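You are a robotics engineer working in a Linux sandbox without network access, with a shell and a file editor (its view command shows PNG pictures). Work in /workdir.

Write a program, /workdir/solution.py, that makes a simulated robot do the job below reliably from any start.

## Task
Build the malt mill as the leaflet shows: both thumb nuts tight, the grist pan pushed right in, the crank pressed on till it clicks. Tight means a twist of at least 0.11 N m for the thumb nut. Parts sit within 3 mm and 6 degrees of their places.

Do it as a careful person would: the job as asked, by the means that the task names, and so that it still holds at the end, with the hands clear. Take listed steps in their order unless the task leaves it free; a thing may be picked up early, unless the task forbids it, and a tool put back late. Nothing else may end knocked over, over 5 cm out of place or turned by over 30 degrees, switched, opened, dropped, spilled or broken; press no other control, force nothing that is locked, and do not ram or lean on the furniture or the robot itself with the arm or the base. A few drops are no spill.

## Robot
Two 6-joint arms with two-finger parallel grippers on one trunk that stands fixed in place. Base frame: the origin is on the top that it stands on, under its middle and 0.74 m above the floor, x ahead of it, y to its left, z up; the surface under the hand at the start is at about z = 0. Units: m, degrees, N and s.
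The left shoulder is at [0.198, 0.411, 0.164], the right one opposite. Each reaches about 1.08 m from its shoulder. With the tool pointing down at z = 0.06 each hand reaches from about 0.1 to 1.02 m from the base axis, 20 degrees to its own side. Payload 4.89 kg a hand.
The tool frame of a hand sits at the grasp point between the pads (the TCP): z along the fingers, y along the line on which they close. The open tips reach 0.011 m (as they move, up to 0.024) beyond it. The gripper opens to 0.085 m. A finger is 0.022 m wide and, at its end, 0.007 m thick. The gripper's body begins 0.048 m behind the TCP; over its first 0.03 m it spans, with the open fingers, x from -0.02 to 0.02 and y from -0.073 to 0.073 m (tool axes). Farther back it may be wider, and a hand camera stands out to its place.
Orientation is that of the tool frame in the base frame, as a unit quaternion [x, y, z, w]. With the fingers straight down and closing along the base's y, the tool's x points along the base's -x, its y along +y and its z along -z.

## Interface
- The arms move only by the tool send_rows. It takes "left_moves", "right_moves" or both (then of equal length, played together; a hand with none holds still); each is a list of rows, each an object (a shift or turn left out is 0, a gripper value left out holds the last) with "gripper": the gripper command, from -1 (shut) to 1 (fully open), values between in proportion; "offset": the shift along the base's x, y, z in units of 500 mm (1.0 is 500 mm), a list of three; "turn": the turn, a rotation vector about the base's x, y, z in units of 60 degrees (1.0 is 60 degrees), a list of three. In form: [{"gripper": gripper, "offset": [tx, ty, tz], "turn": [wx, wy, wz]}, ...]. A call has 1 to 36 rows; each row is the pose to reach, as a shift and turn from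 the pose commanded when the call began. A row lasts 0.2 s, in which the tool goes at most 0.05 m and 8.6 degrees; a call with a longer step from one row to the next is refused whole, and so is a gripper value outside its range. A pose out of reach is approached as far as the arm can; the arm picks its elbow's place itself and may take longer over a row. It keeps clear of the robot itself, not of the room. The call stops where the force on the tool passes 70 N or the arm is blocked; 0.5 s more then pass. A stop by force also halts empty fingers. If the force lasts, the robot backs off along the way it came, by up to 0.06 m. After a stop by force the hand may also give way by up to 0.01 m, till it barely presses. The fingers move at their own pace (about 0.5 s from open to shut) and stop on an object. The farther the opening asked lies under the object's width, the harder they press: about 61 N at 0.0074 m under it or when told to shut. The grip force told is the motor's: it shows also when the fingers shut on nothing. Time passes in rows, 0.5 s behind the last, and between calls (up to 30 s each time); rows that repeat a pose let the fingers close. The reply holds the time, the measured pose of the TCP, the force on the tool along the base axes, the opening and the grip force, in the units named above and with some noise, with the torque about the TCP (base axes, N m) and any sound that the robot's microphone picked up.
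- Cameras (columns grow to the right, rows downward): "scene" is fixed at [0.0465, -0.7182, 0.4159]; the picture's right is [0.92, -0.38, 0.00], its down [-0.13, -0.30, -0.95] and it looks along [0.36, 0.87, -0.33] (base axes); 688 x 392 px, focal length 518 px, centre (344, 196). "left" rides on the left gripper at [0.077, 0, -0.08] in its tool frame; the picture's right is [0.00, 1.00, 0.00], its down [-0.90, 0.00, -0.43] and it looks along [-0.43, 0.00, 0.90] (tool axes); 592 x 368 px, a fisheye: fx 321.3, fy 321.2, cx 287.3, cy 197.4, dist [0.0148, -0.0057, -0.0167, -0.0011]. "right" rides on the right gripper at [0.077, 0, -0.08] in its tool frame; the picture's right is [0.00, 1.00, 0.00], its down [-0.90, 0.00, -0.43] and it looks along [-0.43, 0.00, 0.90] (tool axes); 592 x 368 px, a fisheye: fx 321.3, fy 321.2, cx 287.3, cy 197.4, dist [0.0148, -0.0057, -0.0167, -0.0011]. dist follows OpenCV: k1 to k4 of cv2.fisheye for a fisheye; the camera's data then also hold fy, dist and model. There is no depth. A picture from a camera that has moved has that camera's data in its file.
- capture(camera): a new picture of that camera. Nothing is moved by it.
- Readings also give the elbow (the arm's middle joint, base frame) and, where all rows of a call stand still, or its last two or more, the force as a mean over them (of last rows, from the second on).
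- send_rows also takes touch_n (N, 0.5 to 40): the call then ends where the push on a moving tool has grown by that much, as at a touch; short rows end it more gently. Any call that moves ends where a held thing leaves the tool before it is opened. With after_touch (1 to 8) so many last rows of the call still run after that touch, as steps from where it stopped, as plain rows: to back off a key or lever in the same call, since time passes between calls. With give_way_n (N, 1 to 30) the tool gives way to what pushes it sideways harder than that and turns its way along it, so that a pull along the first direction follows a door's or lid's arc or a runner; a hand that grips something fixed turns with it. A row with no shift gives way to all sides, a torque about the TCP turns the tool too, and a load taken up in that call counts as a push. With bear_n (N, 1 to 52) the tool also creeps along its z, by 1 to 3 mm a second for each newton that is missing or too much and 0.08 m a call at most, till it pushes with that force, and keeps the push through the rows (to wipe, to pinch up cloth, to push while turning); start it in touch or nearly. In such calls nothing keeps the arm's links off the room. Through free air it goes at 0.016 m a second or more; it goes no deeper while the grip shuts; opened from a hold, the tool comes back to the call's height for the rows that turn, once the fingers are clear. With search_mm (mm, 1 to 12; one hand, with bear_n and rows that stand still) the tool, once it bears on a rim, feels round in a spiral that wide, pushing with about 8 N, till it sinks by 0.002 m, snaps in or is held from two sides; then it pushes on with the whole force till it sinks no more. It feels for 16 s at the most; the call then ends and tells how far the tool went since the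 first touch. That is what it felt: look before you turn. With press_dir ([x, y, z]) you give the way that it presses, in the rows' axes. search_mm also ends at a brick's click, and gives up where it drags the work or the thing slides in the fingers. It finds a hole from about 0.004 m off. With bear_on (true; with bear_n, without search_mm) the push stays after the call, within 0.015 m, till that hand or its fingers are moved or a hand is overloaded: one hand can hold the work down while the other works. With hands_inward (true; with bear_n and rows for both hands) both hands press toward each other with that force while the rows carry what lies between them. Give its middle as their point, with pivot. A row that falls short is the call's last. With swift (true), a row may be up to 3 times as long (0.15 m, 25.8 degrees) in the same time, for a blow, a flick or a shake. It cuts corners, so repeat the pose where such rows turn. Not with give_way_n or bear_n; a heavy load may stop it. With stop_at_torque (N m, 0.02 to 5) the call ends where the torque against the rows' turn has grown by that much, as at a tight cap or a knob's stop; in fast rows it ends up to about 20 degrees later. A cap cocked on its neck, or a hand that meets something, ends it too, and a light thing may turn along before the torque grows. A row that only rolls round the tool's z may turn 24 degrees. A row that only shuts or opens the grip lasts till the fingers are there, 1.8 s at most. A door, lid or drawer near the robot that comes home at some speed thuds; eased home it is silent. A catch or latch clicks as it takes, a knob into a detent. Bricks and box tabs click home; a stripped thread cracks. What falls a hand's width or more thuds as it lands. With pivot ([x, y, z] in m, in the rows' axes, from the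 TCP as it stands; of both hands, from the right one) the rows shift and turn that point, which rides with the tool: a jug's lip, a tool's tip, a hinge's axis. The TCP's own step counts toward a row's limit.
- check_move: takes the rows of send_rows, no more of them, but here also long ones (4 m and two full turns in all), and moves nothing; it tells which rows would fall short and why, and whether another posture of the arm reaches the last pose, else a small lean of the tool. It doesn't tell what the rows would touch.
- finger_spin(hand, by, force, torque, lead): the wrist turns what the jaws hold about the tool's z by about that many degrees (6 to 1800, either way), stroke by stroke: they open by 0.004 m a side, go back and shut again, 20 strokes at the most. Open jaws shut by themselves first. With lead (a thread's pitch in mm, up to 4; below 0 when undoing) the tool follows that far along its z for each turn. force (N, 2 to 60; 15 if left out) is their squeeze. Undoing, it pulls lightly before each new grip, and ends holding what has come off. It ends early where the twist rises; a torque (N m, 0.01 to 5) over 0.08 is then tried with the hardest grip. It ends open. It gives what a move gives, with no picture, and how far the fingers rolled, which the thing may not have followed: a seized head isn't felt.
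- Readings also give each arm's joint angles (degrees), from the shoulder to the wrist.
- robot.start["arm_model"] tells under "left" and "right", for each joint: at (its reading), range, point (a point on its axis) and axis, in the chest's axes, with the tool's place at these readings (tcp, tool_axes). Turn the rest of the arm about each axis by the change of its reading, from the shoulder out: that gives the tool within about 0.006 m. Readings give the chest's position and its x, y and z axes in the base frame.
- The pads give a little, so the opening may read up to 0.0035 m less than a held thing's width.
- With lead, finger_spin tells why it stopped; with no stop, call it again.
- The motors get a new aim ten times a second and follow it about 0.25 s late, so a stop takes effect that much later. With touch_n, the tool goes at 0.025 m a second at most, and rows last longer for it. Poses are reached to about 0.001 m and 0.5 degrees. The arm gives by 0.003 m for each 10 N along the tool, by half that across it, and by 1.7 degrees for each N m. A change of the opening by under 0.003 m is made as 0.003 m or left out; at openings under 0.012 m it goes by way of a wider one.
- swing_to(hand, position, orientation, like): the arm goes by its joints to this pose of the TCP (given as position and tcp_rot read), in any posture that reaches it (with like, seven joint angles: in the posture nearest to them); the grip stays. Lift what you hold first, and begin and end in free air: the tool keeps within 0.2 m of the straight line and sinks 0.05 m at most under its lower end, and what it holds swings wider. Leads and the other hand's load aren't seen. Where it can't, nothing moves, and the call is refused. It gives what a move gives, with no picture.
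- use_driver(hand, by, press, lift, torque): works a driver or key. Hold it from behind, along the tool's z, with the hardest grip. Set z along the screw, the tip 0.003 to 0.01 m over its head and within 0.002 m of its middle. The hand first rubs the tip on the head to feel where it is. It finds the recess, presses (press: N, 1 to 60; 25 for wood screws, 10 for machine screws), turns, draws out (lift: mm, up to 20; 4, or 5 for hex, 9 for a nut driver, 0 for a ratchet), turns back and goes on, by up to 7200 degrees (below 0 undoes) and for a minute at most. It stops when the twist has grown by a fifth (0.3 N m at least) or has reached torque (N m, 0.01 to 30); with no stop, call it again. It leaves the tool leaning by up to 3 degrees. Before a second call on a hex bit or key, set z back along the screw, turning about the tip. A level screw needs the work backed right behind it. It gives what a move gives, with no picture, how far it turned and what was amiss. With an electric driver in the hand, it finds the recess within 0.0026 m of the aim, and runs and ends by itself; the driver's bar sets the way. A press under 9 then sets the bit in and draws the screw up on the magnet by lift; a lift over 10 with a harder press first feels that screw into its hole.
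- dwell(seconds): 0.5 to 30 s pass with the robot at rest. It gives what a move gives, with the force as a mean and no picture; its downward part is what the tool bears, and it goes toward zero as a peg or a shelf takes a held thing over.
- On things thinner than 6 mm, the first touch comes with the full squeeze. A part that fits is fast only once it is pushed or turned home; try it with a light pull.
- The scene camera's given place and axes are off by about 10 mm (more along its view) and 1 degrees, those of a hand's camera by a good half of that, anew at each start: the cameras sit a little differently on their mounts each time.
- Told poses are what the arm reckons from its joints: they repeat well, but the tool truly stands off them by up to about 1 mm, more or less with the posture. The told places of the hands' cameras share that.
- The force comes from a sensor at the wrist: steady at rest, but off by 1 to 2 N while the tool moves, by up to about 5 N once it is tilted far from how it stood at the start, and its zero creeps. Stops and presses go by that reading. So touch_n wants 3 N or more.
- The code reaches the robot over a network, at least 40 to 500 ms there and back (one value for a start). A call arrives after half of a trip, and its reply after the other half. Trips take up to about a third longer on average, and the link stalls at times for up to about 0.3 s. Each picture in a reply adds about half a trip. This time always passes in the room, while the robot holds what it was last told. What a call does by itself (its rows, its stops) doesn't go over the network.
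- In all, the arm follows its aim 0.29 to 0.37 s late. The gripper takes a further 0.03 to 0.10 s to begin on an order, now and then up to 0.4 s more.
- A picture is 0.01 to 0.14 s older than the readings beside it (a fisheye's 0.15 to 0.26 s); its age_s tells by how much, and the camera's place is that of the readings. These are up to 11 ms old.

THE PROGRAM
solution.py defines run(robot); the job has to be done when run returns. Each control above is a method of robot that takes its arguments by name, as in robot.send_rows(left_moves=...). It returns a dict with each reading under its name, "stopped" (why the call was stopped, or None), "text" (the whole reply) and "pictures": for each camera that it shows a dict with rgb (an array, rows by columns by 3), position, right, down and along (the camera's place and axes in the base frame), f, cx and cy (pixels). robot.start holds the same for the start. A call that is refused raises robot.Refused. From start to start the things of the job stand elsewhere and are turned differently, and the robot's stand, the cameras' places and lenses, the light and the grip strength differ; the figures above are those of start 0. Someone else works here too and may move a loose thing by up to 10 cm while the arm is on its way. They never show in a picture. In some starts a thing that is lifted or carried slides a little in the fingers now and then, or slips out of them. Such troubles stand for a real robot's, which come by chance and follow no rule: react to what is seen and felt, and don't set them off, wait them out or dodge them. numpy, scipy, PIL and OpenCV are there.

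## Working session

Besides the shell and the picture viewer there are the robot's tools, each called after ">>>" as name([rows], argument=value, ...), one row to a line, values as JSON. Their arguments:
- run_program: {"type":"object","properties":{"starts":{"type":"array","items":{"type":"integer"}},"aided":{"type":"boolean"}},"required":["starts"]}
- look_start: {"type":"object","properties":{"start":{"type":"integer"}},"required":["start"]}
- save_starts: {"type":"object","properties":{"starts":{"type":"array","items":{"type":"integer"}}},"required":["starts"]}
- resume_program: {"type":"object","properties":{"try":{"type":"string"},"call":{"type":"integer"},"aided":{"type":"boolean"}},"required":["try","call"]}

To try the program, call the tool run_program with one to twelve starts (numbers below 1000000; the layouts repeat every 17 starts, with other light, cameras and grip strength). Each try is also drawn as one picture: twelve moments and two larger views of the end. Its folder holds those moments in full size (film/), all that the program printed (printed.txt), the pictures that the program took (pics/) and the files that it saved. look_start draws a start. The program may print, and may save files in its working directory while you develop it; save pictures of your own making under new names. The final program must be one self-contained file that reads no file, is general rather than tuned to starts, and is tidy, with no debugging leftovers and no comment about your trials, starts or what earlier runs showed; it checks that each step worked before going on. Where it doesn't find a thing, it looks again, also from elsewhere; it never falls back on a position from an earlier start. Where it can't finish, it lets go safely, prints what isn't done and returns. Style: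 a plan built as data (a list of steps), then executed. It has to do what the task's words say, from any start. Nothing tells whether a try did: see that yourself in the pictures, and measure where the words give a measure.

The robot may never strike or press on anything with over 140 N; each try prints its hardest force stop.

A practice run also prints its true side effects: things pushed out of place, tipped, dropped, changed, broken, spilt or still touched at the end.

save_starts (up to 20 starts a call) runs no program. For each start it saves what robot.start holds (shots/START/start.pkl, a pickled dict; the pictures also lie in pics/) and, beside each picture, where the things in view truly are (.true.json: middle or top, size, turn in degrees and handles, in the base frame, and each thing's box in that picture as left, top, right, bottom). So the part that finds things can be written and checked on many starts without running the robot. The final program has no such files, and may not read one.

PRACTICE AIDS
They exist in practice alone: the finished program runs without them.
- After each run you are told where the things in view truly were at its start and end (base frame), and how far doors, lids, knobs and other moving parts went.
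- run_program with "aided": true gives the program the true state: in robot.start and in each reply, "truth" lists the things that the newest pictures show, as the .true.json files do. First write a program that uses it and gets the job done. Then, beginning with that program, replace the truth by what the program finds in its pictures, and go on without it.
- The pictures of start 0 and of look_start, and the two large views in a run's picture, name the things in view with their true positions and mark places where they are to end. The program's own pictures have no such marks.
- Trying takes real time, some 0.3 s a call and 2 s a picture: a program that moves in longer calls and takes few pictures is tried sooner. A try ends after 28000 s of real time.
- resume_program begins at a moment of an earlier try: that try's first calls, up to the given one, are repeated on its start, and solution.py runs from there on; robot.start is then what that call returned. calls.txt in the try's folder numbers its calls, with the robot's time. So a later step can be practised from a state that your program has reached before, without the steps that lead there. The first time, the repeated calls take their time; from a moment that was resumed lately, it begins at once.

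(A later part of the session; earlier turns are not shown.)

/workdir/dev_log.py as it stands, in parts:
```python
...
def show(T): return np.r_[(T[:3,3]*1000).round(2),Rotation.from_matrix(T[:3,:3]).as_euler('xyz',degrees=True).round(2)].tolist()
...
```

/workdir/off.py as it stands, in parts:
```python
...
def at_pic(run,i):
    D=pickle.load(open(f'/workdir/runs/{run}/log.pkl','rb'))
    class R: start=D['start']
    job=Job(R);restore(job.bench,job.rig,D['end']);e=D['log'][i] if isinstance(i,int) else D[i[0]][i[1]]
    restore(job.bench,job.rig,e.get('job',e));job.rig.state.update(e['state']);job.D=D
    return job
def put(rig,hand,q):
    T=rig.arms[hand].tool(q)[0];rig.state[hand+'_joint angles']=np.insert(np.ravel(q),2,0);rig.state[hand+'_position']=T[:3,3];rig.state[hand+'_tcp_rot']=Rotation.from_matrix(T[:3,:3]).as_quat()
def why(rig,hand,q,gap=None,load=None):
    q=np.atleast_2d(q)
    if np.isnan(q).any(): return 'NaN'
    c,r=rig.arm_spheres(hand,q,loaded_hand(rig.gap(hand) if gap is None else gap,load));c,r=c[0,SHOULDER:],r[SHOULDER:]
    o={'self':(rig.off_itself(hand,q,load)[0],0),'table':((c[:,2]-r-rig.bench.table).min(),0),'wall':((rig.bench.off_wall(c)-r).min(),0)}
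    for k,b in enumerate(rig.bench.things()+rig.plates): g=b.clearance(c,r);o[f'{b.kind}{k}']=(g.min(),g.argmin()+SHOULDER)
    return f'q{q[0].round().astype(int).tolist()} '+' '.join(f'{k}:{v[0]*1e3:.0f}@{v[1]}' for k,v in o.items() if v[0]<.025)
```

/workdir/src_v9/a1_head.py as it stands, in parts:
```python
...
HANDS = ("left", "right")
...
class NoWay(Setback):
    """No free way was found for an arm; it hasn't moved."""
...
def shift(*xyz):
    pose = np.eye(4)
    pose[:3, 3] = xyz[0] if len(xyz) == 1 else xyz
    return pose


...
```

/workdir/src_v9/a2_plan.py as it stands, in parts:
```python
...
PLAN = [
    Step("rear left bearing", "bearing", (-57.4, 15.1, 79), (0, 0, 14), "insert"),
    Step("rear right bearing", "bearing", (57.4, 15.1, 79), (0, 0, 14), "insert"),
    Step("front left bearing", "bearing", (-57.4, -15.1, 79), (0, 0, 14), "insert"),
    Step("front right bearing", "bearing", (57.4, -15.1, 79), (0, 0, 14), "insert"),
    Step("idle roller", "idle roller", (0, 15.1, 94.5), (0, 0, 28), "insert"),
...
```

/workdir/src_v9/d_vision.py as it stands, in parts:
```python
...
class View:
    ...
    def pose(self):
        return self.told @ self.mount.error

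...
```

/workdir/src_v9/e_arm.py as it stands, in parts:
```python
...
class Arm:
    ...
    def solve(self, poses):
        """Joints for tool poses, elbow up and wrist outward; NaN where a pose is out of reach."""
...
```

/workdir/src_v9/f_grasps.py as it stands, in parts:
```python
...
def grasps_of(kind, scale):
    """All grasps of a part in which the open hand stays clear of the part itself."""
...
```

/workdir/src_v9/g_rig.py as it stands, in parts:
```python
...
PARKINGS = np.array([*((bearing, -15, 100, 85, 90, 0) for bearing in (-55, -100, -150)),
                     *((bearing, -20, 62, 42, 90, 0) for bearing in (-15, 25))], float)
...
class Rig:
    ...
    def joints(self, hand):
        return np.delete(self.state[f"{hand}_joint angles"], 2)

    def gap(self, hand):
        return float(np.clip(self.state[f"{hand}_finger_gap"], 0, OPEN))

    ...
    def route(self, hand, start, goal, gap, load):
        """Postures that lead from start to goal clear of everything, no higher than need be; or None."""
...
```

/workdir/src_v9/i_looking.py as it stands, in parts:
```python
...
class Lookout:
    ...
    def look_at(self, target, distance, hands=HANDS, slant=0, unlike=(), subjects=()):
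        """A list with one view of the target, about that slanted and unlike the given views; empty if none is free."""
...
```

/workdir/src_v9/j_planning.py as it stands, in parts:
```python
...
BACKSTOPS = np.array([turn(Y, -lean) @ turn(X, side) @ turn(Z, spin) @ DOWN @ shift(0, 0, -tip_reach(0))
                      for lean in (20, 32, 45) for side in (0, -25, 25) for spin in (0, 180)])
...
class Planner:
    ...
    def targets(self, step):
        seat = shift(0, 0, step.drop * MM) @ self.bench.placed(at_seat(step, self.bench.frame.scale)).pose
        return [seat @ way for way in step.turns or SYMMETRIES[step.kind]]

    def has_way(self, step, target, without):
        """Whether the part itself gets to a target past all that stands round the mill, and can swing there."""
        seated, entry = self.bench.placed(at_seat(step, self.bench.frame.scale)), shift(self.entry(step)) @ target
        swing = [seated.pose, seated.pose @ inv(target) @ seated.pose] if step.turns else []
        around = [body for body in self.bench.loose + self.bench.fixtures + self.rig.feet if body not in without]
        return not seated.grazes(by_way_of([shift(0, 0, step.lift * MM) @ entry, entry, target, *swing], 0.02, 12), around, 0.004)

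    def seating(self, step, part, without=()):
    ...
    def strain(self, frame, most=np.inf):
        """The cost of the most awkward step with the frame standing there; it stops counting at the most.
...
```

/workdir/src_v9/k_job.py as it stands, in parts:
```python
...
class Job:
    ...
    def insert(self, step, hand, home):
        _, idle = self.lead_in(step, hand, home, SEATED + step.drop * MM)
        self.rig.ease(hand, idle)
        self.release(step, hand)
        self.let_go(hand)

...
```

```bash
cd /workdir && grep -n "==\|transfer\|SETBACK" runs/037_start41/trace.txt | cut -c1-160 | awk 'NR<14 || /crank/' | head -30; cat verdict.py | head -40
```

```text
1:   # == finding the parts cp0 call 0 real 0
333:   # == making room round the frame cp1 call 88 real 227
339:   # transfer bearing left None 0.695 tilt 0.0 0.0 
361:   # == making room round the frame cp2 call 110 real 364
368:   # transfer bearing left None 0.652 tilt 0.0 0.0 
388:   # == making room round the frame cp3 call 131 real 471
389:   # transfer frame left None 0.549 tilt 0.0 0.0 
445:   # == making room round the frame cp4 call 147 real 532
446:   # == rear left bearing cp5 call 147 real 536
452:   # transfer bearing left rear left bearing 0.809 tilt 0.0 0.0 
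467:   # SETBACK the frame seems to have been moved
468:   # == rear left bearing cp6 call 161 real 566
471:   # SETBACK the frame seems to have been moved
980:   # == crank cp18 call 474 real 1332
1038:   # == crank cp19 call 498 real 1384
1069:   # SETBACK no grasp fits the crank
1070:   # == crank cp20 call 504 real 1401
1103:   # SETBACK no grasp fits the crank
1104:   # == crank cp21 call 508 real 1412
1137:   # SETBACK no grasp fits the crank
1138:   # == crank cp22 call 512 real 1424
1169:   # SETBACK no grasp fits the crank
1170:   # == crank cp23 call 516 real 1435
1204:   # SETBACK no grasp fits the crank
1205:   # == crank cp24 call 520 real 1447
1239:   # SETBACK no grasp fits the crank
1240:   # == crank cp25 call 524 real 1459
1274:   # SETBACK no grasp fits the crank
1275:   # == crank cp26 call 528 real 1470
1308:   # SETBACK no grasp fits the crank
# verdict.py RUN... : last truth of each part in the mill's frame, against its seat
import sys,pickle,numpy as np,glob,re
SEATS={'bronze bearing':[(sx*57.4,sy*15.1,95.7) for sx in(1,-1) for sy in(1,-1)],'idle roller':[(0,15.1,94.5)],'drive roller':[(13,-15.1,94.5)],
'keeper bar':[(57.4,0,111.4),(-57.4,0,111.4)],'thumb nut':[(57.4,0,129.6),(-57.4,0,129.6)],'mill crank':[(114.8,-15.1,61.6)],'malt hopper':[(0,0,133.2)],'grist pan':[(0,-10.2,38.2)]}
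for run in sorted(sum([glob.glob(f'/workdir/runs/{a}*') for a in sys.argv[1:]],[])):
    try: D=pickle.load(open(run+'/log.pkl','rb'))
    except Exception as e: print(run,e);continue
    res={}
    for e in D['log']:
        T=e['truth'] or [];F=[t for t in T if t['name']=='mill frame']
        if not F: continue
        F=F[0];s=F['size'][0]/.1553;a=np.radians(F['yaw']);R=np.array([[np.cos(a),-np.sin(a),0],[np.sin(a),np.cos(a),0],[0,0,1]]);o=np.r_[F['centre'][:2],F['foot_top_z'][0]]
        for t in T:
            if t['name'] in SEATS:
                p=(np.array(t['centre'])-o)@R*1e3;S=np.array(SEATS[t['name']])*s;k=np.linalg.norm(S-p,axis=1).argmin()
                if np.linalg.norm(S[k]-p)<(14 if 'bear' in t['name'] else 70): res[t['name'],k]=((p-S[k]).round(1),round((t['yaw']-F['yaw']+45)%90-45) if 'nut' not in t['name'] else 0,t['tilt'])
    bad=[f"{n.split()[-1]}{k}{v[0].tolist()}y{v[1]}t{v[2]}" for (n,k),v in res.items() if np.linalg.norm(v[0])>2.2 or abs(v[1])>3 or 2<v[2]%90<88 or 'pan' in n or 'crank' in n]
    print(run.split('/')[-1],len(res),'of 13',*bad)
```

```bash
cd /workdir && sed -n '1030,1062p' runs/037_start39/trace.txt | grep -v candidate | cut -c1-230; python3 verdict.py 037
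```

```text
348 t936.1  {'left_moves': 2} [167.2, 102.0, 143.3] F[-0.1, 0.0, -0.1] gap20.8 g32.0
349 t937.3  {'left_moves': 2} [167.1, 102.1, 143.3] F[0.5, 0.2, -0.4] gap20.8 g32.0
   # twists 0.002 [0.078,-0.022,0.048,0.078,0.078,0.057,0.308,0.258] 
350 t938.5  {'left_moves': 1} [167.1, 102.0, 143.2] F[-0.2, -0.3, -0.4] gap29.6 g0.0
351 t940.5  {'left_moves': 6} [166.6, 104.3, 178.0] F[0.4, -0.4, -0.4] gap29.6 g0.1
352 capture left [120]
   # frame [-0.32,0.38,-0.35,0.0,0.0,-0.22] 0.505
   # seated thumb nut 1 [-0.12,0.02,0.03,-0.0,-0.03,-0.0] [0.14,0.58,0.25,2.59,-1.25,0.73] [0.503, 0.508]
   # checked  
   # == right thumb nut cp14 call 352 real 878
353 t946.7  {'left_moves': 24} [388.3, 655.1, 366.5] F[0.4, -0.9, -0.6] gap29.6 g0.1
   # inspected thumb nut [163.57,-141.38,-8.49,0.0,0.0,0.0] moved [0.0,0.0] [0.0, 0.0] 1.0
   # SETBACK the thumb nut isn't where it was seen
   # == right thumb nut cp15 call 353 real 881
354 t953.1  {'left_moves': 24} [279.6, -74.1, 214.5] F[0.2, -0.4, -0.1] gap29.6 g0.0
355 t954.9  {'left_moves': 5} [176.4, -118.9, 194.6] F[0.4, -0.6, -0.4] gap29.6 g0.1
356 capture left [121]
357 t960.9  {'left_moves': 24} [454.8, 578.5, 348.2] F[0.4, -0.7, 0.0] gap29.6 g0.0
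358 t962.7  {'left_moves': 5} [388.6, 654.5, 366.6] F[0.2, -0.2, 0.0] gap29.6 g0.0
   # stock [[hopper,[422.0,329.0,42.0]],[pan,[257.0,540.0,12.0]],[crank,[246.0,-271.0,2.0]],[thumb nut,[164.0,-141.0,-0.0]]] missing {}
   # inspected thumb nut [163.75,-141.47,-8.49,0.0,0.0,0.0] moved [0.0,0.0] [0.0, 0.0] 1.0
   # SETBACK the thumb nut isn't where it was seen
   # == right thumb nut cp16 call 358 real 891
037_start37 13 of 13 crank0[0.3, -0.2, 0.1]y-3t90 pan0[-0.6, -1.1, -0.6]y1t0
037_start38 13 of 13 roller0[-1.9, -0.8, 0.9]y0t90 crank0[-0.6, -0.8, 0.3]y8t90 pan0[0.1, -0.8, 0.1]y0t0
037_start39 9 of 13
037_start40 13 of 13 crank0[0.3, -0.4, 0.9]y-4t90 pan0[-0.3, -1.1, 0.1]y0t0
037_start41 10 of 13
037_start42 13 of 13 roller0[-2.2, -0.5, 0.4]y0t90 crank0[-0.9, -1.1, 0.7]y-4t90 pan0[0.1, -0.5, -0.8]y0t0
037_start43 13 of 13 crank0[-0.5, 0.8, 0.1]y-3t90 pan0[-0.1, 0.0, -0.4]y1t0
037_start44 13 of 13 crank0[0.1, 0.1, 0.3]y-2t90 pan0[-1.5, 0.6, -0.9]y0t0
```

```bash
cd /workdir && sed -n '389,475p;980,1070p' runs/037_start41/trace.txt | grep -v candidate | grep '#' | cut -c1-200
```

```text
   # transfer frame left None 0.549 tilt 0.0 0.0 
   # seen [0.26,0.18,0.0,0.0,0.0,-0.02] 0.473 0.9990000128746033
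   # held [-0.01,-0.35,0.2,-0.11,-0.06,0.13] 0.373 gap 12.4 12.067
   # frame [0.27,-0.3,2.84,0.0,0.0,0.08] 0.428
   # == making room round the frame cp4 call 147 real 532
   # == rear left bearing cp5 call 147 real 536
   # inspected bearing [522.5,0.25,-6.71,0.0,0.0,119.81] moved [0.001,179.811] [0.489, 0.489] 0.9980000257492065
   # transfer bearing left rear left bearing 0.809 tilt 0.0 0.0 
   # seen [-0.37,0.13,0.0,0.0,0.0,-0.61] 0.547 0.9990000128746033
   # held [0.05,-0.36,-0.22,0.46,-0.02,0.01] 0.441 gap 15.1 14.866
   # load [-1.18,0.26,1.08,-0.2,0.49,-0.34] 0.455 0.519 
   # frame [-8.85,9.78,-0.09,0.0,0.0,-7.37] 0.181
   # SETBACK the frame seems to have been moved
   # == rear left bearing cp6 call 161 real 566
   # SETBACK the frame seems to have been moved
   # == rear left bearing cp7 call 163 real 571
   # == crank cp18 call 474 real 1332
   # inspected crank [212.06,-507.81,3.53,90.0,0.0,-69.19] moved [0.0,0.07] [0.375, 0.008, 0.365, 0.151, 0.065, 0.065, 0.068] 0.7160000205039978
   # inspected hopper [370.73,45.38,-6.71,0.0,0.0,105.84] moved [0.001,0.018] [0.602, 0.602] 0.9959999918937683
   # transfer hopper right None 0.549 tilt 0.0 0.0 
   # seen [-0.35,0.14,0.0,0.0,0.0,0.04] 0.619 0.9929999709129333
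   # held [-0.3,0.08,-0.72,-0.21,0.15,0.04] 0.551 gap 2.7 2.703
   # load [-0.05,0.01,0.13,0.16,-0.02,0.05] 0.561 0.564 
   # == crank cp19 call 498 real 1384
   # inspected crank [212.2,-508.08,3.53,90.0,-0.0,-69.24] moved [0.0,0.042] [0.354, 0.01, 0.343, 0.137, 0.058, 0.025, 0.058, 0.028, 0.054] 0.6809999942779541
   # SETBACK no grasp fits the crank
   # == crank cp20 call 504 real 1401
```

View /workdir/runs/037_start41/film.png

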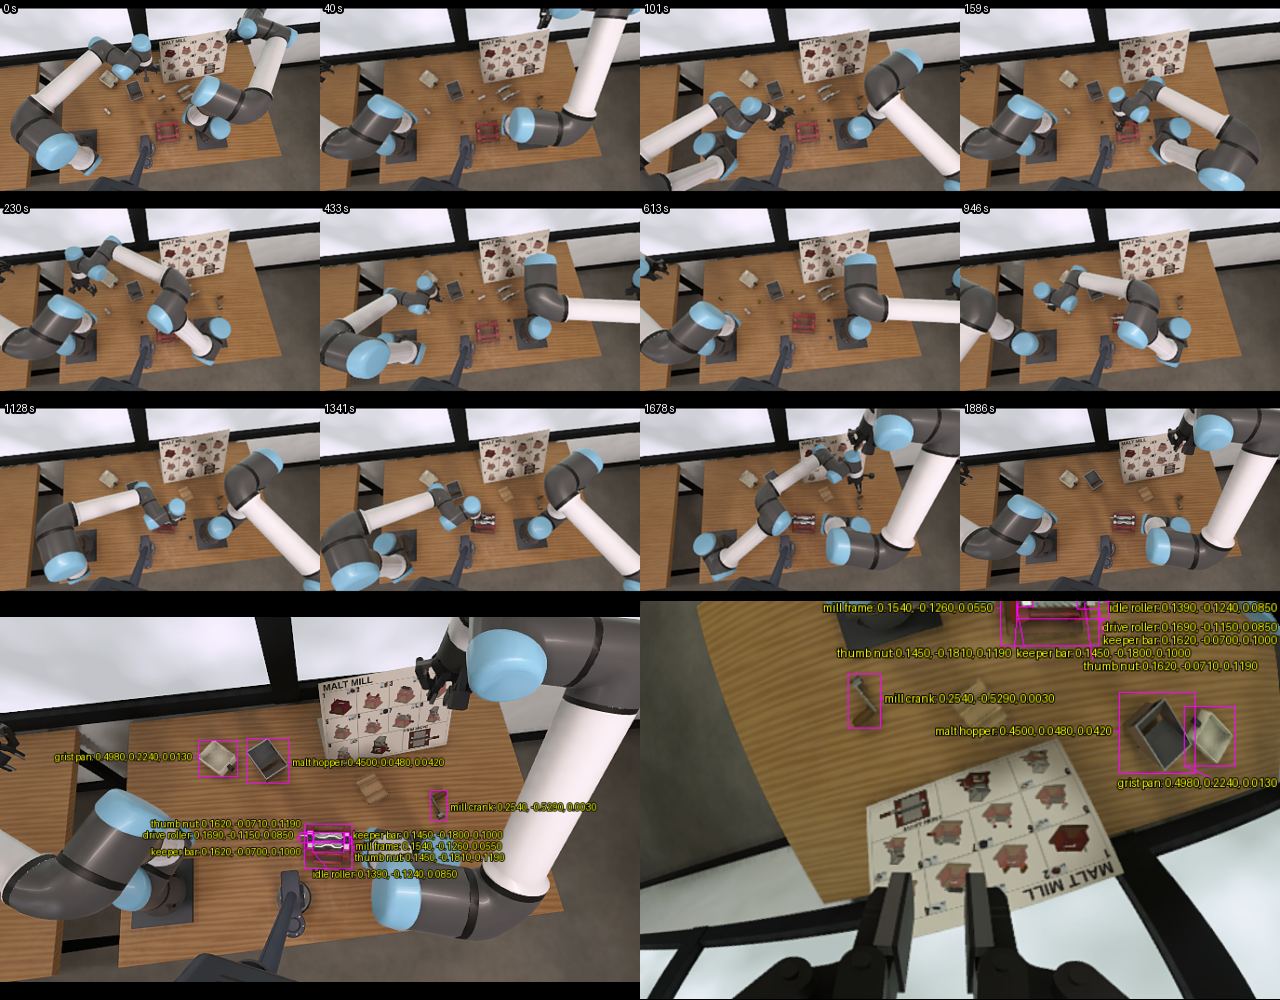

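```bash
cd /workdir && cat > /tmp/a.py <<'E'
import sys;sys.path.insert(0,'/workdir')
from off import *
job=at_pic('037_start39',('check',15));rig,bench=job.rig,job.bench
for h in HANDS: print(h,rig.joints(h).round(),why(rig,h,rig.joints(h)))
for p in PARKINGS:
    print(p,[ (why(rig,h,p), rig.route(h,rig.joints(h),p,rig.gap(h),None) is not None) for h in ['right']])
import off
def travel(hand,goal,gap=None,**o):
    way=rig.route(hand,rig.joints(hand),goal,rig.gap(hand),None);print('travel',hand,why(rig,hand,goal),way is not None)
    if way is None: raise NoWay('x')
    put(rig,hand,goal)
rig.travel=travel;rig.capture=lambda h:None
nut=[p for p in bench.loose if 'nut' in p.kind]
print(job.lookout.look_at(np.array([.164,-.141,0]),.175,slant=25))
print([(b.kind,show(b.pose)) for b in bench.fixtures],bench.wall)
E
python3 /tmp/a.py; grep -n "right_moves" runs/037_start39/trace.txt | tail -4 | cut -c1-200; cat src/e_arm.py
```

```text
left [-55. -15. 100.  85.  90.  -0.] q[-55, -15, 100, 85, 90, 0] 
right [-55. -15. 100.  84.  90.   0.] q[-55, -15, 100, 84, 90, 0] 
[-55. -15. 100.  85.  90.   0.] [('q[-55, -15, 100, 85, 90, 0] ', True)]
[-100.  -15.  100.   85.   90.    0.] [('q[-100, -15, 100, 85, 90, 0] self:-71@0', False)]
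[-150.  -15.  100.   85.   90.    0.] [('q[-150, -15, 100, 85, 90, 0] ', True)]
[-15. -20.  62.  42.  90.   0.] [('q[-15, -20, 62, 42, 90, 0] ', True)]
[ 25. -20.  62.  42.  90.   0.] [('q[25, -20, 62, 42, 90, 0] ', True)]
travel right q[-100, -15, 100, 85, 90, 0] self:-71@0 False
travel right q[-100, -15, 100, 85, 90, 0] self:-71@0 False
travel right q[-100, -15, 100, 85, 90, 0] self:-71@0 False
travel right q[-100, -15, 100, 85, 90, 0] self:-71@0 False
travel right q[-100, -15, 100, 85, 90, 0] self:-71@0 False
travel right q[-100, -15, 100, 85, 90, 0] self:-71@0 False
[]
[('mast', [0.0, 0.0, 0.0, 0.0, 0.0, 0.0]), ('leaflet', [503.51, -169.17, -8.49, 0.0, 0.0, -82.56]), ('cradle', [370.77, -58.59, 11.92, 0.0, 0.0, -54.93])] (array([0.9945219 , 0.10452846, 0.        ]), np.float64(0.6977780377108602))
976:305 t717.0  {'right_moves': 6} [291.0, -103.5, 130.7] F[-0.9, 0.3, 0.1] gap36.4 g0.0
978:307 t720.2  {'right_moves': 3} [292.3, -102.9, 131.9] F[-1.0, 0.0, -0.3] gap36.4 g0.1
980:309 t724.5  {'right_moves': 15} [317.6, -143.2, 131.5] F[-1.4, 1.8, 0.5] gap36.4 g0.1
984:311 t730.3  {'right_moves': 19} [388.0, -654.2, 366.7] F[0.1, 0.5, -0.6] gap36.4 g0.1


# ---------------------------------------------------------------- the arms

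UPPER_ARM, FOREARM, WRIST_SIDE, WRIST_OUT, WRIST_DOWN = 0.425, 0.392, 0.134, 0.1, 0.242
CAMERA = shift(0.0766, 0, -0.080) @ turn(Z, 90) @ turn(X, -25.5)
OPEN = 0.085
FOOT, SHOULDER, UPPER, ELBOW, WRIST = 5, 9, 18, 21, 31  # where these links end among an arm's spheres


def tip_reach(gap):
    """How far the finger tips stand beyond the TCP at an opening."""
    return np.sqrt(0.0575 ** 2 - (gap / 2 - 0.0057) ** 2) - 0.033


def beads(a, b, radius, count):
    return np.c_[np.linspace(a, b, count), np.full(count, radius)]


def hand_spheres(gap):
    """Spheres (x, y, z, radius) that fill the gripper and its camera, in the tool frame."""
    y, tip = gap / 2, tip_reach(gap)
    knuckle = np.array([0.055 + 0.08 * gap, -0.064 - 0.27 * gap])
    side = [beads((x, y + 0.0038, tip - 0.003), (x, y + 0.0038, tip - 0.034), 0.0038, 6) for x in (-0.0078, 0, 0.0078)]
    for x in (-1, 1):
        side += [beads((0.004 * x, y + 0.009, tip - 0.030), (0.004 * x, y + 0.024, tip - 0.051), 0.008, 3),
                 beads((0.012 * x, y + 0.008, tip - 0.045), (0.012 * x, 0.014, -0.075), 0.008, 4),
                 beads((0.004 * x, y + 0.026, tip - 0.053), (0.004 * x, *knuckle), 0.009, 4)]
    side = np.vstack(side)
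    return np.vstack([side, side * [1, -1, 1, 1], beads((0, -0.025, -0.090), (0, 0.025, -0.090), 0.026, 3),
                      beads((0, 0, -0.112), (0, 0, -0.145), 0.042, 2),
                      beads((0.082, -0.005, -0.090), (0.082, 0.005, -0.090), 0.021, 2),
                      beads((0.070, 0, -0.110), (0.045, 0, -0.125), 0.016, 2),
                      beads((-0.043, 0, -0.085), (-0.043, 0, -0.105), 0.020, 2)])


# The spheres that the robot allows for its hand, whatever the opening, when it keeps clear of itself.
BULK = np.vstack([*(beads((0, side * 0.033, 0.003), (0, side * 0.05, -0.038), 0.02, 3) for side in (-1, 1)),
                  beads((0, -0.048, -0.078), (0, 0.048, -0.078), 0.028, 3), beads((0, 0, -0.112), (0, 0, -0.145), 0.045, 2),
                  beads((0.082, 0, -0.09), (-0.045, 0, -0.1), 0.028, 4)])


class Arm:
    """Kinematics of one arm. Joint vectors hold its six moving joints, in degrees."""

    def __init__(self, hand, start):
        model = start["arm_model"][hand]
        self.base = np.add(model["point"][0], start["chest position"])
        self.side = np.sign(model["axis"][0][2])
        self.limits = np.delete(np.array(model["range"]), 2, 0) + np.outer([6, 6, 4, 4, 6, 13], [1, -1])

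    def chain(self, joints):
        q = np.radians(np.atleast_2d(joints))
        bearing, pitch = self.side * q[:, 0], q[:, 1] + q[:, 2] - q[:, 3]
        out = np.c_[np.cos(bearing), np.sin(bearing), 0 * bearing]
        aside = self.side * np.cross(Z, out)

        def leaning(angle):
            return out * np.sin(angle)[:, None] + Z * np.cos(angle)[:, None]

        elbow = self.base + UPPER_ARM * leaning(q[:, 1])
        wrist = elbow + FOREARM * leaning(q[:, 1] + q[:, 2])
        centre = wrist + WRIST_SIDE * aside + WRIST_OUT * leaning(pitch + np.pi / 2)
        axes = (Rotation.from_euler("ZYX", np.c_[bearing, pitch, self.side * (np.pi / 2 - q[:, 4])])
                * Rotation.from_euler("z", -self.side * q[:, 5:])).as_matrix() @ DOWN[:3, :3]
        tool = np.tile(np.eye(4), (len(q), 1, 1))
        tool[:, :3, :3], tool[:, :3, 3] = axes, centre + WRIST_DOWN * axes[:, :, 2]
        return aside, elbow, wrist, centre, tool

    def tool(self, joints):
        return self.chain(joints)[-1]

    def solve(self, poses):
        """Joints for tool poses, elbow up and wrist outward; NaN where a pose is out of reach."""
        poses = np.reshape(poses, (-1, 4, 4))
        along = poses[:, :3, 2]
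        centre = poses[:, :3, 3] - WRIST_DOWN * along - self.base
        with np.errstate(invalid="ignore"):
            bearing = (np.arctan2(centre[:, 1], centre[:, 0])
                       - np.arcsin(self.side * WRIST_SIDE / np.hypot(centre[:, 0], centre[:, 1])))
            out = np.c_[np.cos(bearing), np.sin(bearing), 0 * bearing]
            left = np.cross(Z, out)
            roll = np.arcsin((along * left).sum(1))
            pitch = np.arctan2(-(along * out).sum(1), -along[:, 2])
            r = (centre * out).sum(1) - WRIST_OUT * np.cos(pitch)
            h = centre[:, 2] + WRIST_OUT * np.sin(pitch)
            bend = np.arccos((r * r + h * h - UPPER_ARM ** 2 - FOREARM ** 2) / (2 * UPPER_ARM * FOREARM))
            lift = np.arctan2(r, h) - np.arctan2(FOREARM * np.sin(bend), UPPER_ARM + FOREARM * np.cos(bend))
            ahead = out * np.cos(pitch)[:, None] - Z * np.sin(pitch)[:, None]
            spin = np.arctan2(-(poses[:, :3, 1] * ahead).sum(1), -(poses[:, :3, 0] * ahead).sum(1))
            q = np.degrees(np.c_[self.side * bearing, lift, bend, lift + bend - pitch,
                                 np.pi / 2 - self.side * roll, -self.side * spin])
            q[:, 0] = wrap(q[:, 0])
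            good = ((q > self.limits[:, 0]) & (q < self.limits[:, 1])).all(1) & (abs(q[:, 4] - 90) < 72) & (q[:, 2] > 12)
        q[~good] = np.nan
        return q

    def spheres(self, joints):
        """Centres (postures x spheres x 3) and radii of spheres that fill the links, and the tool poses."""
        aside, elbow, wrist, centre, tool = self.chain(joints)
        base = np.broadcast_to(self.base, elbow.shape)
        down = tool[:, :3, 2]
        links = [(base - 0.102 * Z, base, 0.082, 1),
                 (base - 0.145 * Z, base + 0.005 * Z, 0.066, 4),
                 (base + 0.06 * aside, base + 0.155 * aside, 0.068, 3),
                 (base + 0.138 * aside, elbow + 0.138 * aside, 0.056, 10),
                 (elbow + 0.15 * aside, elbow + 0.02 * aside, 0.066, 3),
                 (elbow + 0.007 * aside, wrist + 0.007 * aside, 0.047, 10),
                 (wrist - 0.015 * aside, wrist + WRIST_SIDE * aside, 0.047, 5),
                 (1.2 * (wrist + WRIST_SIDE * aside) - 0.2 * centre, centre, 0.047, 4),
                 (centre - 0.02 * down, centre + 0.08 * down, 0.047, 4)]
        centres = np.concatenate([np.linspace(a, b, n, axis=1) for a, b, _, n in links], 1)
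        return centres, np.concatenate([np.full(n, r) for _, _, r, n in links]), tool


def finger_pads(gap):
    tip, y = tip_reach(gap) / MM, gap / 2 / MM
    link = prism(0, [(y + 7, tip - 18), (y + 14, tip - 20), (y + 34, tip - 52), (y + 7, tip - 52)], (-11, 11))
    return Shape(mirrored([box((-11, 11), (y, y + 7.5), (tip - 38, tip)), link], 1), step=20)
```

```bash
cd /workdir && cat > /tmp/a.py <<'E'
import sys;sys.path.insert(0,'/workdir')
from off import *
for cp in (3,4,8,18,19):
    job=at_pic('037_start41',('check',cp));rig,bench,pl=job.rig,job.bench,job.planner
    print(cp,show(bench.frame.pose),pl.strain(bench.frame))
step=PLAN[10];part=[p for p in bench.loose if p.kind=='crank'][0]
print([pl.has_way(step,t,[part]) for t in pl.targets(step)])
bs=pl.backstop;pl.backstop=lambda *a:(0,None)
c=pl.seating(step,part);print(c.round(1).min(1))
G=grasps_of('crank',part.scale)
h,g,t=np.unravel_index(c.argmin(),c.shape);tool=pl.targets(step)[t]@G[g].tool
print(bs(HANDS[h],tool,[part])[0])
frame=bench.frame
poses = frame.pose @ shift(np.array([-0.068, -0.0151, 0.078]) * frame.scale - 0.016 * X) @ BACKSTOPS
put(rig,HANDS[h],rig.arms[HANDS[h]].solve(tool))
for P in poses: print(why(rig,HANDS[1-h],rig.arms[HANDS[1-h]].solve(P),0.0),'|',why(rig,HANDS[1-h],rig.arms[HANDS[1-h]].solve(shift(-0.01 * frame.pose[:3, 0]) @P),0.0).split(']')[-1])
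E
python3 /tmp/a.py; sed -n '389,475p' runs/037_start41/trace.txt | grep -v candidate | cut -c1-190
```

```text
3 [92.95, -140.95, -6.71, 0.0, 0.0, 91.15] inf
4 [164.39, -116.41, -6.18, 0.0, 0.0, 90.77] 3.1308942205348034
8 [153.54, -125.63, -6.49, 0.0, 0.0, 81.34] inf
18 [153.64, -125.48, -6.79, 0.0, 0.0, 81.42] inf
19 [153.64, -125.48, -6.79, 0.0, 0.0, 81.42] inf
[True, True, True, True, True, True]
[[inf 1.9 inf 1.  0.6 0.5]
 [inf 1.8 inf 1.  0.6 0.5]]
inf
q[-10, -82, 158, 75, 70, -92] self:-70@0 frame0:6@44 bearing1:16@44 bearing3:9@44 idle roller5:21@44 drive roller6:9@44 keeper bar7:14@86 thumb nut9:13@65 | NaN
q[-10, -82, 158, 75, 70, 88] self:-70@0 frame0:6@56 bearing1:16@96 bearing3:9@56 idle roller5:21@96 drive roller6:9@56 keeper bar7:14@58 thumb nut9:13@116 | NaN
NaN | NaN
NaN | NaN
q[-6, -39, 152, 87, 71, -97] self:-29@0 frame0:5@84 bearing1:18@44 bearing3:8@84 idle roller5:23@44 drive roller6:9@44 keeper bar7:14@46 thumb nut9:21@62 |  self:-41@0 frame0:15@84 bearing3:18@84 drive roller6:18@84 keeper bar7:23@45
q[-6, -39, 152, 87, 71, 83] self:-29@0 frame0:5@56 bearing1:18@96 bearing3:8@56 idle roller5:23@96 drive roller6:9@96 keeper bar7:14@98 thumb nut9:21@113 |  self:-41@0 frame0:15@56 bearing3:18@56 drive roller6:18@56 keeper bar7:23@97
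NaN | NaN
NaN | NaN
NaN | NaN
NaN | NaN
q[-22, -45, 155, 76, 68, -118] self:-75@0 frame0:6@84 bearing1:19@44 bearing3:9@84 idle roller5:23@44 drive roller6:9@84 keeper bar7:16@45 |  self:-87@0 frame0:16@84 bearing3:19@84 drive roller6:19@84 keeper bar7:25@44
q[-22, -45, 155, 76, 68, 62] self:-75@0 frame0:6@56 bearing1:19@96 bearing3:9@56 idle roller5:23@96 drive roller6:9@56 keeper bar7:16@97 |  self:-87@0 frame0:16@56 bearing3:19@56 drive roller6:19@56 keeper bar7:25@96
NaN | NaN
NaN | NaN
NaN | NaN
NaN | NaN
q[-39, -46, 158, 65, 70, -139] self:-81@0 frame0:7@84 bearing1:20@44 bearing3:10@84 idle roller5:24@44 drive roller6:10@84 keeper bar7:18@84 mast14:17@18 |  self:-87@0 frame0:17@84 bearing3:20@84 drive roller6:19@84 mast14:4@18
q[-39, -46, 158, 65, 70, 41] self:-81@0 frame0:7@56 bearing1:20@96 bearing3:10@56 idle roller5:24@96 drive roller6:10@56 keeper bar7:18@56 mast14:17@18 |  self:-87@0 frame0:17@56 bearing3:20@56 drive roller6:19@56 mast14:4@18
   # transfer frame left None 0.549 tilt 0.0 0.0 
132 t463.8  {'left_moves': 15} [127.8, -140.2, 137.1] F[0.1, 0.5, 0.0] gap27.9 g0.1
133 capture left [48]
   # seen [0.26,0.18,0.0,0.0,0.0,-0.02] 0.473 0.9990000128746033
134 t467.2  {'left_moves': 9, 'touch_n': 7} [128.7, -140.6, 86.8] F[-0.6, -0.2, 0.6] gap27.9 g0.1
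135 t468.5  {'left_moves': 1} [128.2, -140.6, 86.9] F[-2.4, 0.2, 0.7] gap12.4 g49.0
136 capture left [49]
   # held [-0.01,-0.35,0.2,-0.11,-0.06,0.13] 0.373 gap 12.4 12.067
137 t470.0  {'left_moves': 1} [128.2, -140.5, 86.9] F[-0.3, -1.8, -5.7] gap12.0 g49.4
138 t474.1  {'left_moves': 16, 'touch_n': 40} [199.3, -115.9, 86.7] F[-13.1, -1.8, -0.8] gap12.0 g49.1
139 t475.8  {'left_moves': 1} [199.4, -115.8, 86.8] F[-0.8, 0.0, 0.0] gap27.9 g0.1
140 t477.9  {'left_moves': 6} [203.9, -114.7, 139.6] F[-0.1, 0.0, -0.5] gap27.9 g0.0
141 t480.8  {'left_moves': 9} [164.0, -64.3, 333.8] F[-0.2, 0.0, -0.3] gap27.9 g0.0
142 capture left [50]
143 t486.1  {'left_moves': 19} [208.8, -143.4, 334.5] F[-0.2, 0.1, 0.1] gap27.9 g0.0
144 capture left [51]
145 t492.2  {'left_moves': 23} [134.3, -124.1, 334.6] F[0.0, 0.3, 0.1] gap27.9 g0.0
146 t494.7  {'left_moves': 8} [111.5, -116.3, 333.8] F[-0.3, 0.2, -0.2] gap27.9 g0.0
147 capture left [52]
   # frame [0.27,-0.3,2.84,0.0,0.0,0.08] 0.428
   # == making room round the frame cp4 call 147 real 532
   # == rear left bearing cp5 call 147 real 536
148 t515.7  {'left_moves': 16} [524.5, 1.4, 133.5] F[-0.9, 0.0, -0.1] gap27.9 g0.1
149 capture left [53]
150 t519.9  {'left_moves': 14} [523.8, -2.6, 133.2] F[-0.3, 0.3, -0.1] gap27.9 g0.1
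151 capture left [54]
   # inspected bearing [522.5,0.25,-6.71,0.0,0.0,119.81] moved [0.001,179.811] [0.489, 0.489] 0.9980000257492065
   # transfer bearing left rear left bearing 0.809 tilt 0.0 0.0 
152 t524.6  {'left_moves': 14} [522.2, -0.3, 132.9] F[-0.1, -0.1, 0.1] gap30.9 g0.1
153 capture left [55]
154 t528.0  {'left_moves': 5, 'touch_n': 9} [522.5, 0.4, 81.4] F[-0.3, 0.1, 0.4] gap30.9 g0.1
155 capture left [56]
   # seen [-0.37,0.13,0.0,0.0,0.0,-0.61] 0.547 0.9990000128746033
156 t531.4  {'left_moves': 9, 'touch_n': 7} [522.9, 0.7, 31.2] F[-0.4, 0.0, 0.4] gap30.9 g0.0
157 t532.7  {'left_moves': 1} [522.9, 0.7, 31.4] F[-0.2, 0.1, 0.8] gap15.1 g48.9
158 capture left [57]
   # held [0.05,-0.36,-0.22,0.46,-0.02,0.01] 0.441 gap 15.1 14.866
159 t535.3  {'left_moves': 5, 'touch_n': 13} [522.5, 0.7, 61.2] F[-0.2, 0.1, -0.6] gap15.1 g48.6
160 t541.8  {'left_moves': 27} [150.6, -170.8, 151.2] F[0.6, 3.8, -0.5] gap15.1 g48.6
161 capture left [58]
   # load [-1.18,0.26,1.08,-0.2,0.49,-0.34] 0.455 0.519 
   # frame [-8.85,9.78,-0.09,0.0,0.0,-7.37] 0.181
   # SETBACK the frame seems to have been moved
   # == rear left bearing cp6 call 161 real 566
162 t547.1  {'left_moves': 18} [211.6, 119.0, 146.2] F[-0.2, -0.2, -0.4] gap15.1 g48.6
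163 capture left [59]
   # SETBACK the frame seems to have been moved
   # == rear left bearing cp7 call 163 real 571
164 t552.6  {'left_moves': 20} [378.3, 432.3, 146.4] F[-0.5, -0.4, -0.5] gap15.1 g48.4
165 capture left [60]
166 t557.5  {'left_moves': 7, 'touch_n': 9} [378.0, 432.8, 61.6] F[-0.3, 0.0, -0.5] gap14.7 g48.6
```

```bash
cd /workdir
grep -A75 "== left thumb nut" runs/037_start38/trace.txt | grep -v "capture\|candidate" | sed -n '18,70p' | cut -c1-330; sed -n 1,58p src/c_parts.py; cat src/f_grasps.py
```

```text
   # frame [-0.12,0.16,-0.19,0.0,0.0,-0.05] 0.363
300 t672.5  {'left_moves': 2, 'touch_n': 9} [367.3, 60.7, 155.3] F[0.4, -1.1, -0.3] gap20.3 g44.3
301 t673.9  {'left_moves': 7, 'touch_n': 5} [367.9, 60.7, 151.1] F[0.0, -0.7, 0.4] gap20.3 g44.6 {'stopped in row 4 (left hand)': "the force on the tool changed by as much as was asked; the commanded pose now lies on the row's line, as far along as the tool got"}
   # off [-0.25, 0.14, 7.35]
   # off [-0.25, 0.14, 7.35]
302 t676.4  {'left_moves': 9, 'bear_n': 5, 'press_dir': [-0.0, -0.0, -1.0]} [367.8, 60.8, 150.8] F[-2.0, 3.4, 2.9] gap20.3 g45.0
303 t677.3  {'left_moves': 1} [367.8, 60.8, 150.8] F[0.3, 1.6, -6.5] gap20.3 g45.0
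   # off [-0.33, 0.03, 7.05]
304 t678.9  {'left_moves': 1} [367.7, 60.7, 150.8] F[0.1, -1.0, -0.3] gap29.0 g0.1
305 t683.4  {'left_moves': 19} [367.7, 60.0, 153.3] F[0.1, -0.8, -0.6] gap29.0 g0.0
306 t684.3  {'left_moves': 1} [368.8, 61.0, 151.4] F[0.3, -1.5, -0.8] gap29.0 g0.1
307 t712.2 finger_spin {'hand': 'left', 'by': 360, 'force': 15, 'torque': 0.06, 'lead': 1.0} [367.7, 61.3, 149.8] F[0.0, -1.0, -0.4] gap31.1 g0.1 {'fingers rolled': 360.0, 'strokes': 4}
308 t740.3 finger_spin {'hand': 'left', 'by': 360, 'force': 15, 'torque': 0.06, 'lead': 1.0} [367.8, 61.5, 148.9] F[0.4, -0.8, -1.2] gap31.1 g0.1 {'fingers rolled': 360.0, 'strokes': 4}
309 t769.4 finger_spin {'hand': 'left', 'by': 360, 'force': 15, 'torque': 0.06, 'lead': 1.0} [368.0, 61.7, 147.8] F[0.5, -1.3, -0.7] gap31.1 g0.1 {'fingers rolled': 360.0, 'strokes': 4}
310 t799.1 finger_spin {'hand': 'left', 'by': 360, 'force': 15, 'torque': 0.06, 'lead': 1.0} [367.9, 61.8, 146.4] F[-0.1, -1.2, -0.1] gap31.1 g0.1 {'fingers rolled': 360.0, 'strokes': 4}
311 t828.2 finger_spin {'hand': 'left', 'by': 360, 'force': 15, 'torque': 0.06, 'lead': 1.0} [367.8, 61.5, 145.5] F[0.4, -1.2, -0.8] gap31.1 g0.1 {'fingers rolled': 360.0, 'strokes': 4}
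312 t857.6 finger_spin {'hand': 'left', 'by': 360, 'force': 15, 'torque': 0.06, 'lead': 1.0} [367.3, 61.7, 144.4] F[-0.4, -1.2, -1.4] gap31.1 g0.0 {'fingers rolled': 360.0, 'strokes': 4}
313 t871.4 finger_spin {'hand': 'left', 'by': 360, 'force': 15, 'torque': 0.06, 'lead': 1.0} [367.4, 61.8, 144.2] F[0.1, -1.4, -0.2] gap30.4 g0.1 {'fingers rolled': 39.0, 'strokes': 2}
314 t872.4 dwell {'seconds': 0.5} [367.4, 61.8, 144.2] F[0.2, -1.4, -0.3] gap30.4 g0.0 [388.5, -655.8, 366.8] F[-0.4, 0.3, -0.1] gap19.9 g0.1
315 t873.5 dwell {'seconds': 0.5} [367.4, 61.8, 144.2] F[0.0, -1.4, -0.2] gap30.4 g0.1 [388.6, -655.8, 366.8] F[-0.4, 0.1, 0.0] gap19.9 g0.0
316 t874.6 dwell {'seconds': 0.5} [367.4, 61.8, 144.2] F[0.2, -1.4, -0.2] gap30.4 g0.2 [388.5, -655.8, 366.8] F[-0.2, 0.2, -0.1] gap19.9 g0.0
317 t875.7 dwell {'seconds': 0.5} [367.4, 61.8, 144.2] F[0.0, -1.3, -0.3] gap30.4 g0.1 [388.6, -655.8, 366.8] F[-0.3, 0.1, 0.2] gap19.9 g0.0
318 t876.8  {'left_moves': 1} [367.4, 61.7, 144.3] F[0.1, -1.6, 0.1] gap21.7 g45.4
319 t877.9  {'left_moves': 2} [367.5, 61.7, 144.3] F[0.6, -1.6, -0.2] gap21.7 g45.3
320 t879.1  {'left_moves': 2} [367.5, 61.7, 144.2] F[0.4, -1.3, -0.7] gap21.7 g44.5
321 t880.2  {'left_moves': 2} [367.5, 61.7, 144.2] F[0.2, -2.3, -0.1] gap21.7 g44.7
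322 t881.3  {'left_moves': 2} [367.4, 61.7, 144.2] F[0.1, -1.4, -0.2] gap21.7 g45.5
323 t882.4  {'left_moves': 2} [367.5, 61.7, 144.2] F[-0.5, -1.3, -0.8] gap21.7 g44.2
324 t883.5  {'left_moves': 2} [367.5, 61.7, 144.2] F[0.0, -1.2, -0.2] gap21.7 g45.0
325 t884.6  {'left_moves': 2} [367.4, 61.6, 144.2] F[-0.5, -2.3, -0.3] gap21.3 g44.7
326 t885.9  {'left_moves': 2} [367.5, 61.6, 144.2] F[-0.4, -2.1, -0.6] gap20.6 g45.0
327 t887.0  {'left_moves': 2} [367.5, 61.7, 144.2] F[-0.2, -1.7, -0.5] gap20.3 g44.6
328 t888.1  {'left_moves': 2} [367.5, 61.6, 144.2] F[-0.2, -3.2, -0.6] gap19.9 g45.6
329 t889.2  {'left_moves': 2} [367.4, 61.7, 144.2] F[-0.8, -2.3, -0.6] gap20.3 g44.8
   # twists -0.018 [0.078,0.078,0.058,0.078,0.088,0.148,-0.002,0.028,0.008,0.208,0.438] 
330 t890.3  {'left_moves': 1} [367.4, 61.7, 144.2] F[0.0, -1.6, -0.2] gap29.0 g0.0
331 t892.2  {'left_moves': 6} [367.0, 63.0, 179.6] F[-0.1, -1.4, -0.9] gap29.0 g0.1
   # frame [-0.09,-0.25,0.08,0.0,0.0,0.17] 0.384
   # seated thumb nut 1 [-0.12,0.26,0.03,-0.11,-0.04,0.0] [0.1,0.28,-0.71,-1.99,0.17,-2.28] [0.494, 0.526]
   # checked  
   # == right thumb nut cp12 call 332 real 867
333 t895.6  {'left_moves': 10} [321.1, -151.8, 130.8] F[0.6, -1.4, 0.3] gap29.0 g0.0
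335 t899.7  {'left_moves': 15} [321.3, -151.8, 130.6] F[0.6, -1.7, -0.5] gap29.0 g0.0
   # inspected thumb nut [321.17,-150.17,-9.3,0.0,0.0,0.22] moved [0.001,0.215] [0.587, 0.585] 0.996999979019165
   # transfer thumb nut left right thumb nut 1.04 tilt 0.0 0.0 
337 t905.4  {'left_moves': 19} [320.6, -150.1, 130.0] F[-0.1, -1.5, -0.5] gap37.1 g0.1
339 t908.8  {'left_moves': 5, 'touch_n': 9} [321.2, -150.2, 71.0] F[0.4, -1.5, -0.2] gap37.1 g0.0


# ---------------------------------------------------------------- the mill's parts

def frame_shape():
    cheek = [box((46.8, 68), (-48.4, 48.4), (17.5, 79)), box((46.8, 49.4), (-48.4, 48.4), (79, 86.1)),
             box((65.5, 68), (-48.4, 48.4), (79, 86.1)), box((49.4, 65.5), (-5.1, 5.1), (79, 89.2)),
             *mirrored([box((49.4, 65.5), (25.1, 48.4), (79, 89.2))], 1),
             lathe(2, [(89.2, 2.8), (126.7, 2.8), (128.4, 2)], (57.4, 0), 16)]
    rail = [box((-46.8, 46.8), (30.2, 42.7), (71.1, 82.3)), box((-46.8, 46.8), (37.1, 42.7), (82.3, 88.8))]
    base = [box((-77.5, 77.5), (-72.6, 72.6), (2.4, 17.5)), box((-46.4, 46.4), (54.8, 64), (17.5, 36.4))]
    return Shape(base + mirrored(cheek, 0) + mirrored(rail, 1), step=3.5)


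def bearing_shape():
    prong = prism(0, [(5.35, 11.5), (9.7, 11.5), (9.7, 33), (7.6, 33), (5.35, 28.4)], (-7.7, 7.7))
    return Shape([box((-7.7, 7.7), (-9.7, 9.7), (0, 11.5))] + mirrored([prong], 1), step=1.5)


def roller_shape(*more):
    return Shape([lathe(0, [(-43.7, 14.6), (43.7, 14.6)]), lathe(0, [(-48.2, 6.8), (48.2, 6.8)], sides=16),
                  lathe(0, [(-66.8, 4), (66.8, 4)], sides=16), *more], step=2.5)


def bar_shape():
    return Shape([box((-7.8, 7.8), (-27, 27), (10.8, 20.1))] + mirrored([box((-7.8, 7.8), (10.5, 19.7), (0, 10.8))], 1),
                 [(circle(2, 20.1, 3.65, sides=12), Z), (circle(2, 10.8, 3.65, sides=12), -Z)], step=2.0)


def nut_shape():
    return Shape([lathe(2, [(4.4, 10.4), (16.4, 10.4)]), lathe(2, [(0, 6.6), (4.4, 6.6)], sides=16)],
                 [(circle(2, 16.4, 3, sides=12), Z), (circle(2, 0, 3, sides=12), -Z)], step=1.5)


def crank_shape():
    return Shape([lathe(0, [(0, 10.7), (20.2, 10.7)]), box((14.6, 19.7), (-6.3, 6.3), (-73.6, 0)),
                  lathe(0, [(19.7, 7.2), (23.8, 10.3), (68.1, 10.3), (72.6, 7.6)], (0, -66.1))], step=2.5)


def hopper_shape():
    side = prism(0, [(-35.3, 29.4), (35.3, 29.4), (64.1, 101.8), (-64.1, 101.8)], (42, 44.8))
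    slope = prism(0, [(8, 31.9), (11.6, 31.9), (64.1, 101.8), (60.5, 101.8)], (-42, 42))
    return Shape(mirrored([side], 0) + mirrored([slope, box((-42, 42), (32.6, 35.3), (0, 32.8))], 1), step=4.0)


def pan_shape():
    wall = (1.5, 40.9)
    corner = prism(2, [(43.5, 48), (41.1, 48), (38, 50.8), (38, 53.2), (42, 51.8)], wall)
    return Shape([box((-41.1, 41.1), (-50.8, 50.8), (0, 2)), box((-7.5, 7.5), (-75.6, -53.2), (15.8, 31.8))]
                 + mirrored([box((41.1, 43.5), (-48, 48), wall)], 0)
                 + mirrored([box((-38, 38), (50.8, 53.2), wall)], 1) + mirrored([corner], 0, 1), step=4.0)


def leaflet_shape():
    return Shape([prism(0, [(0, 0), (157, 273), (159, 272), (2, 0)], (-215, 215))], step=6.0)


def mast_shape():


# ---------------------------------------------------------------- ways to hold the parts

APPROACH = 0.05


def opening(width):
    return min(OPEN, width + 0.016)


def letting_go(width):
    return max(0.013, width + 0.0045)


@dataclass(frozen=True, eq=False)
class Grasp:
    """The tool's pose in a part's frame, the width held there, how second-rate the hold is, and whether the
    part can be mounted with it or only carried."""
    tool: np.ndarray
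    width: float
    cost: float
    mounts: bool


@dataclass(frozen=True)
class Handle:
    """Two opposite faces of a part, in millimetres. The fingers may come at them from any of the angles,
    counted about the closing axis from the usual approach, and go past the centre by any of the depths."""
    centre: tuple
    closing: np.ndarray
    width: float
    depths: tuple
    angles: tuple = tuple(range(-180, 180, 15))
    approach: np.ndarray = field(default_factory=lambda: -Z)
    cost: float = 0.0
    mounts: bool = True

    def grasps(self, scale):
        width = self.width * scale * MM
        for angle, (rank, depth), side in itertools.product(self.angles, enumerate(self.depths), (1, -1)):
            z = apply(turn(self.closing, angle), self.approach)
            tool = shift(np.array(self.centre) * scale * MM + z * (depth * MM - tip_reach(width)))
            tool[:3, :3] = np.c_[np.cross(side * self.closing, z), side * self.closing, z]
            yield Grasp(tool, width, self.cost + 0.5 * rank, self.mounts)


LEANS = (0, -20, 20, -40, 40)
HANDLES = {
    "frame": [Handle((0, 36.4, 80), Y, 12.5, (8,), (0,))],
    "bearing": [Handle((0, 0, 21), X, 15.4, (7, 2, -2)), Handle((0, 0, 16), Y, 19.4, (6, 1, -2), cost=1)],
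    "idle roller": [Handle((0, 0, 0), Y, 29.2, (4.5,), LEANS)],
    "drive roller": [Handle((1.5, 0, 0), Y, 29.2, (3.5,), LEANS)],
    "keeper bar": [Handle((0, 0, 15), X, 15.6, (1.5, -2, -5)), Handle((0, 0, 15), Y, 54, (3, -2), cost=1)],
    "thumb nut": [Handle((0, 0, 10.4), Y, 20.8, (5, 1), (0,)),
                  Handle((0, 0, 10.4), Y, 20.8, (5, 1, -2), tuple(range(15, 360, 15)), mounts=False),
                  Handle((0, 0, 10.4), Y, 20.8, (-2,), (0,), cost=1, mounts=False)],
    "crank": [Handle((17.2, 0, -26), X, 5.1, (7, 4), (-70, -90, -110, 70, 90, 110)),
              *(Handle(centre, Z, 21, (6, 2), LEANS, side * Y, 1, False)
                for centre in ((7, 0, 0), (38, 0, -66.1), (60, 0, -66.1)) for side in (1, -1)),
              Handle((43.9, 0, -66.1), X, 58.4, (5, 1), cost=1, mounts=False),
              Handle((10.2, 0, 0), X, 20.4, (5, 1), cost=1, mounts=False)],
    "hopper": [Handle((43.4, 0, 90), X, 2.8, (10,), LEANS),
               Handle((0, 55.4, 92.5), unit([0, 69.9, -52.5]), 2.9, (10,), LEANS, -unit([0, 52.5, 69.9]), 3)],
    "pan": [Handle((0, -66, 24), X, 15, (3, 0), (*range(-60, 181, 15), 7.5, 22.5, 37.5)),
            *(Handle((side * 23, -52, 32), Y, 2.4, (9,), LEANS, cost=1) for side in (1, -1)),
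            *(Handle((side * 42.2, 0, 32), X, 2.2, (9,), LEANS, cost=1) for side in (1, -1))]}

HALF_TURN = [np.eye(4), turn(Z, 180)]
ROLLS = [turn(X, angle) for angle in (0, -14, 14, -28, 28)]
SYMMETRIES = {"frame": HALF_TURN, "bearing": HALF_TURN, "keeper bar": HALF_TURN, "hopper": HALF_TURN,
              "drive roller": ROLLS, "idle roller": [a @ b for a in HALF_TURN for b in ROLLS],
              "crank": [np.eye(4)], "pan": [np.eye(4)], "thumb nut": [turn(Z, angle) for angle in range(0, 360, 30)]}


@cache
def grasps_of(kind, scale):
    """All grasps of a part in which the open hand stays clear of the part itself."""
    part = Body(SHAPES[kind], np.eye(4), scale)

    def fits(grasp):
        spheres = hand_spheres(opening(grasp.width))
        return part.clearance(apply(grasp.tool, spheres[:, :3]), spheres[:, 3]).min() > MM

    return [grasp for handle in HANDLES[kind] for grasp in handle.grasps(scale) if fits(grasp)]
```

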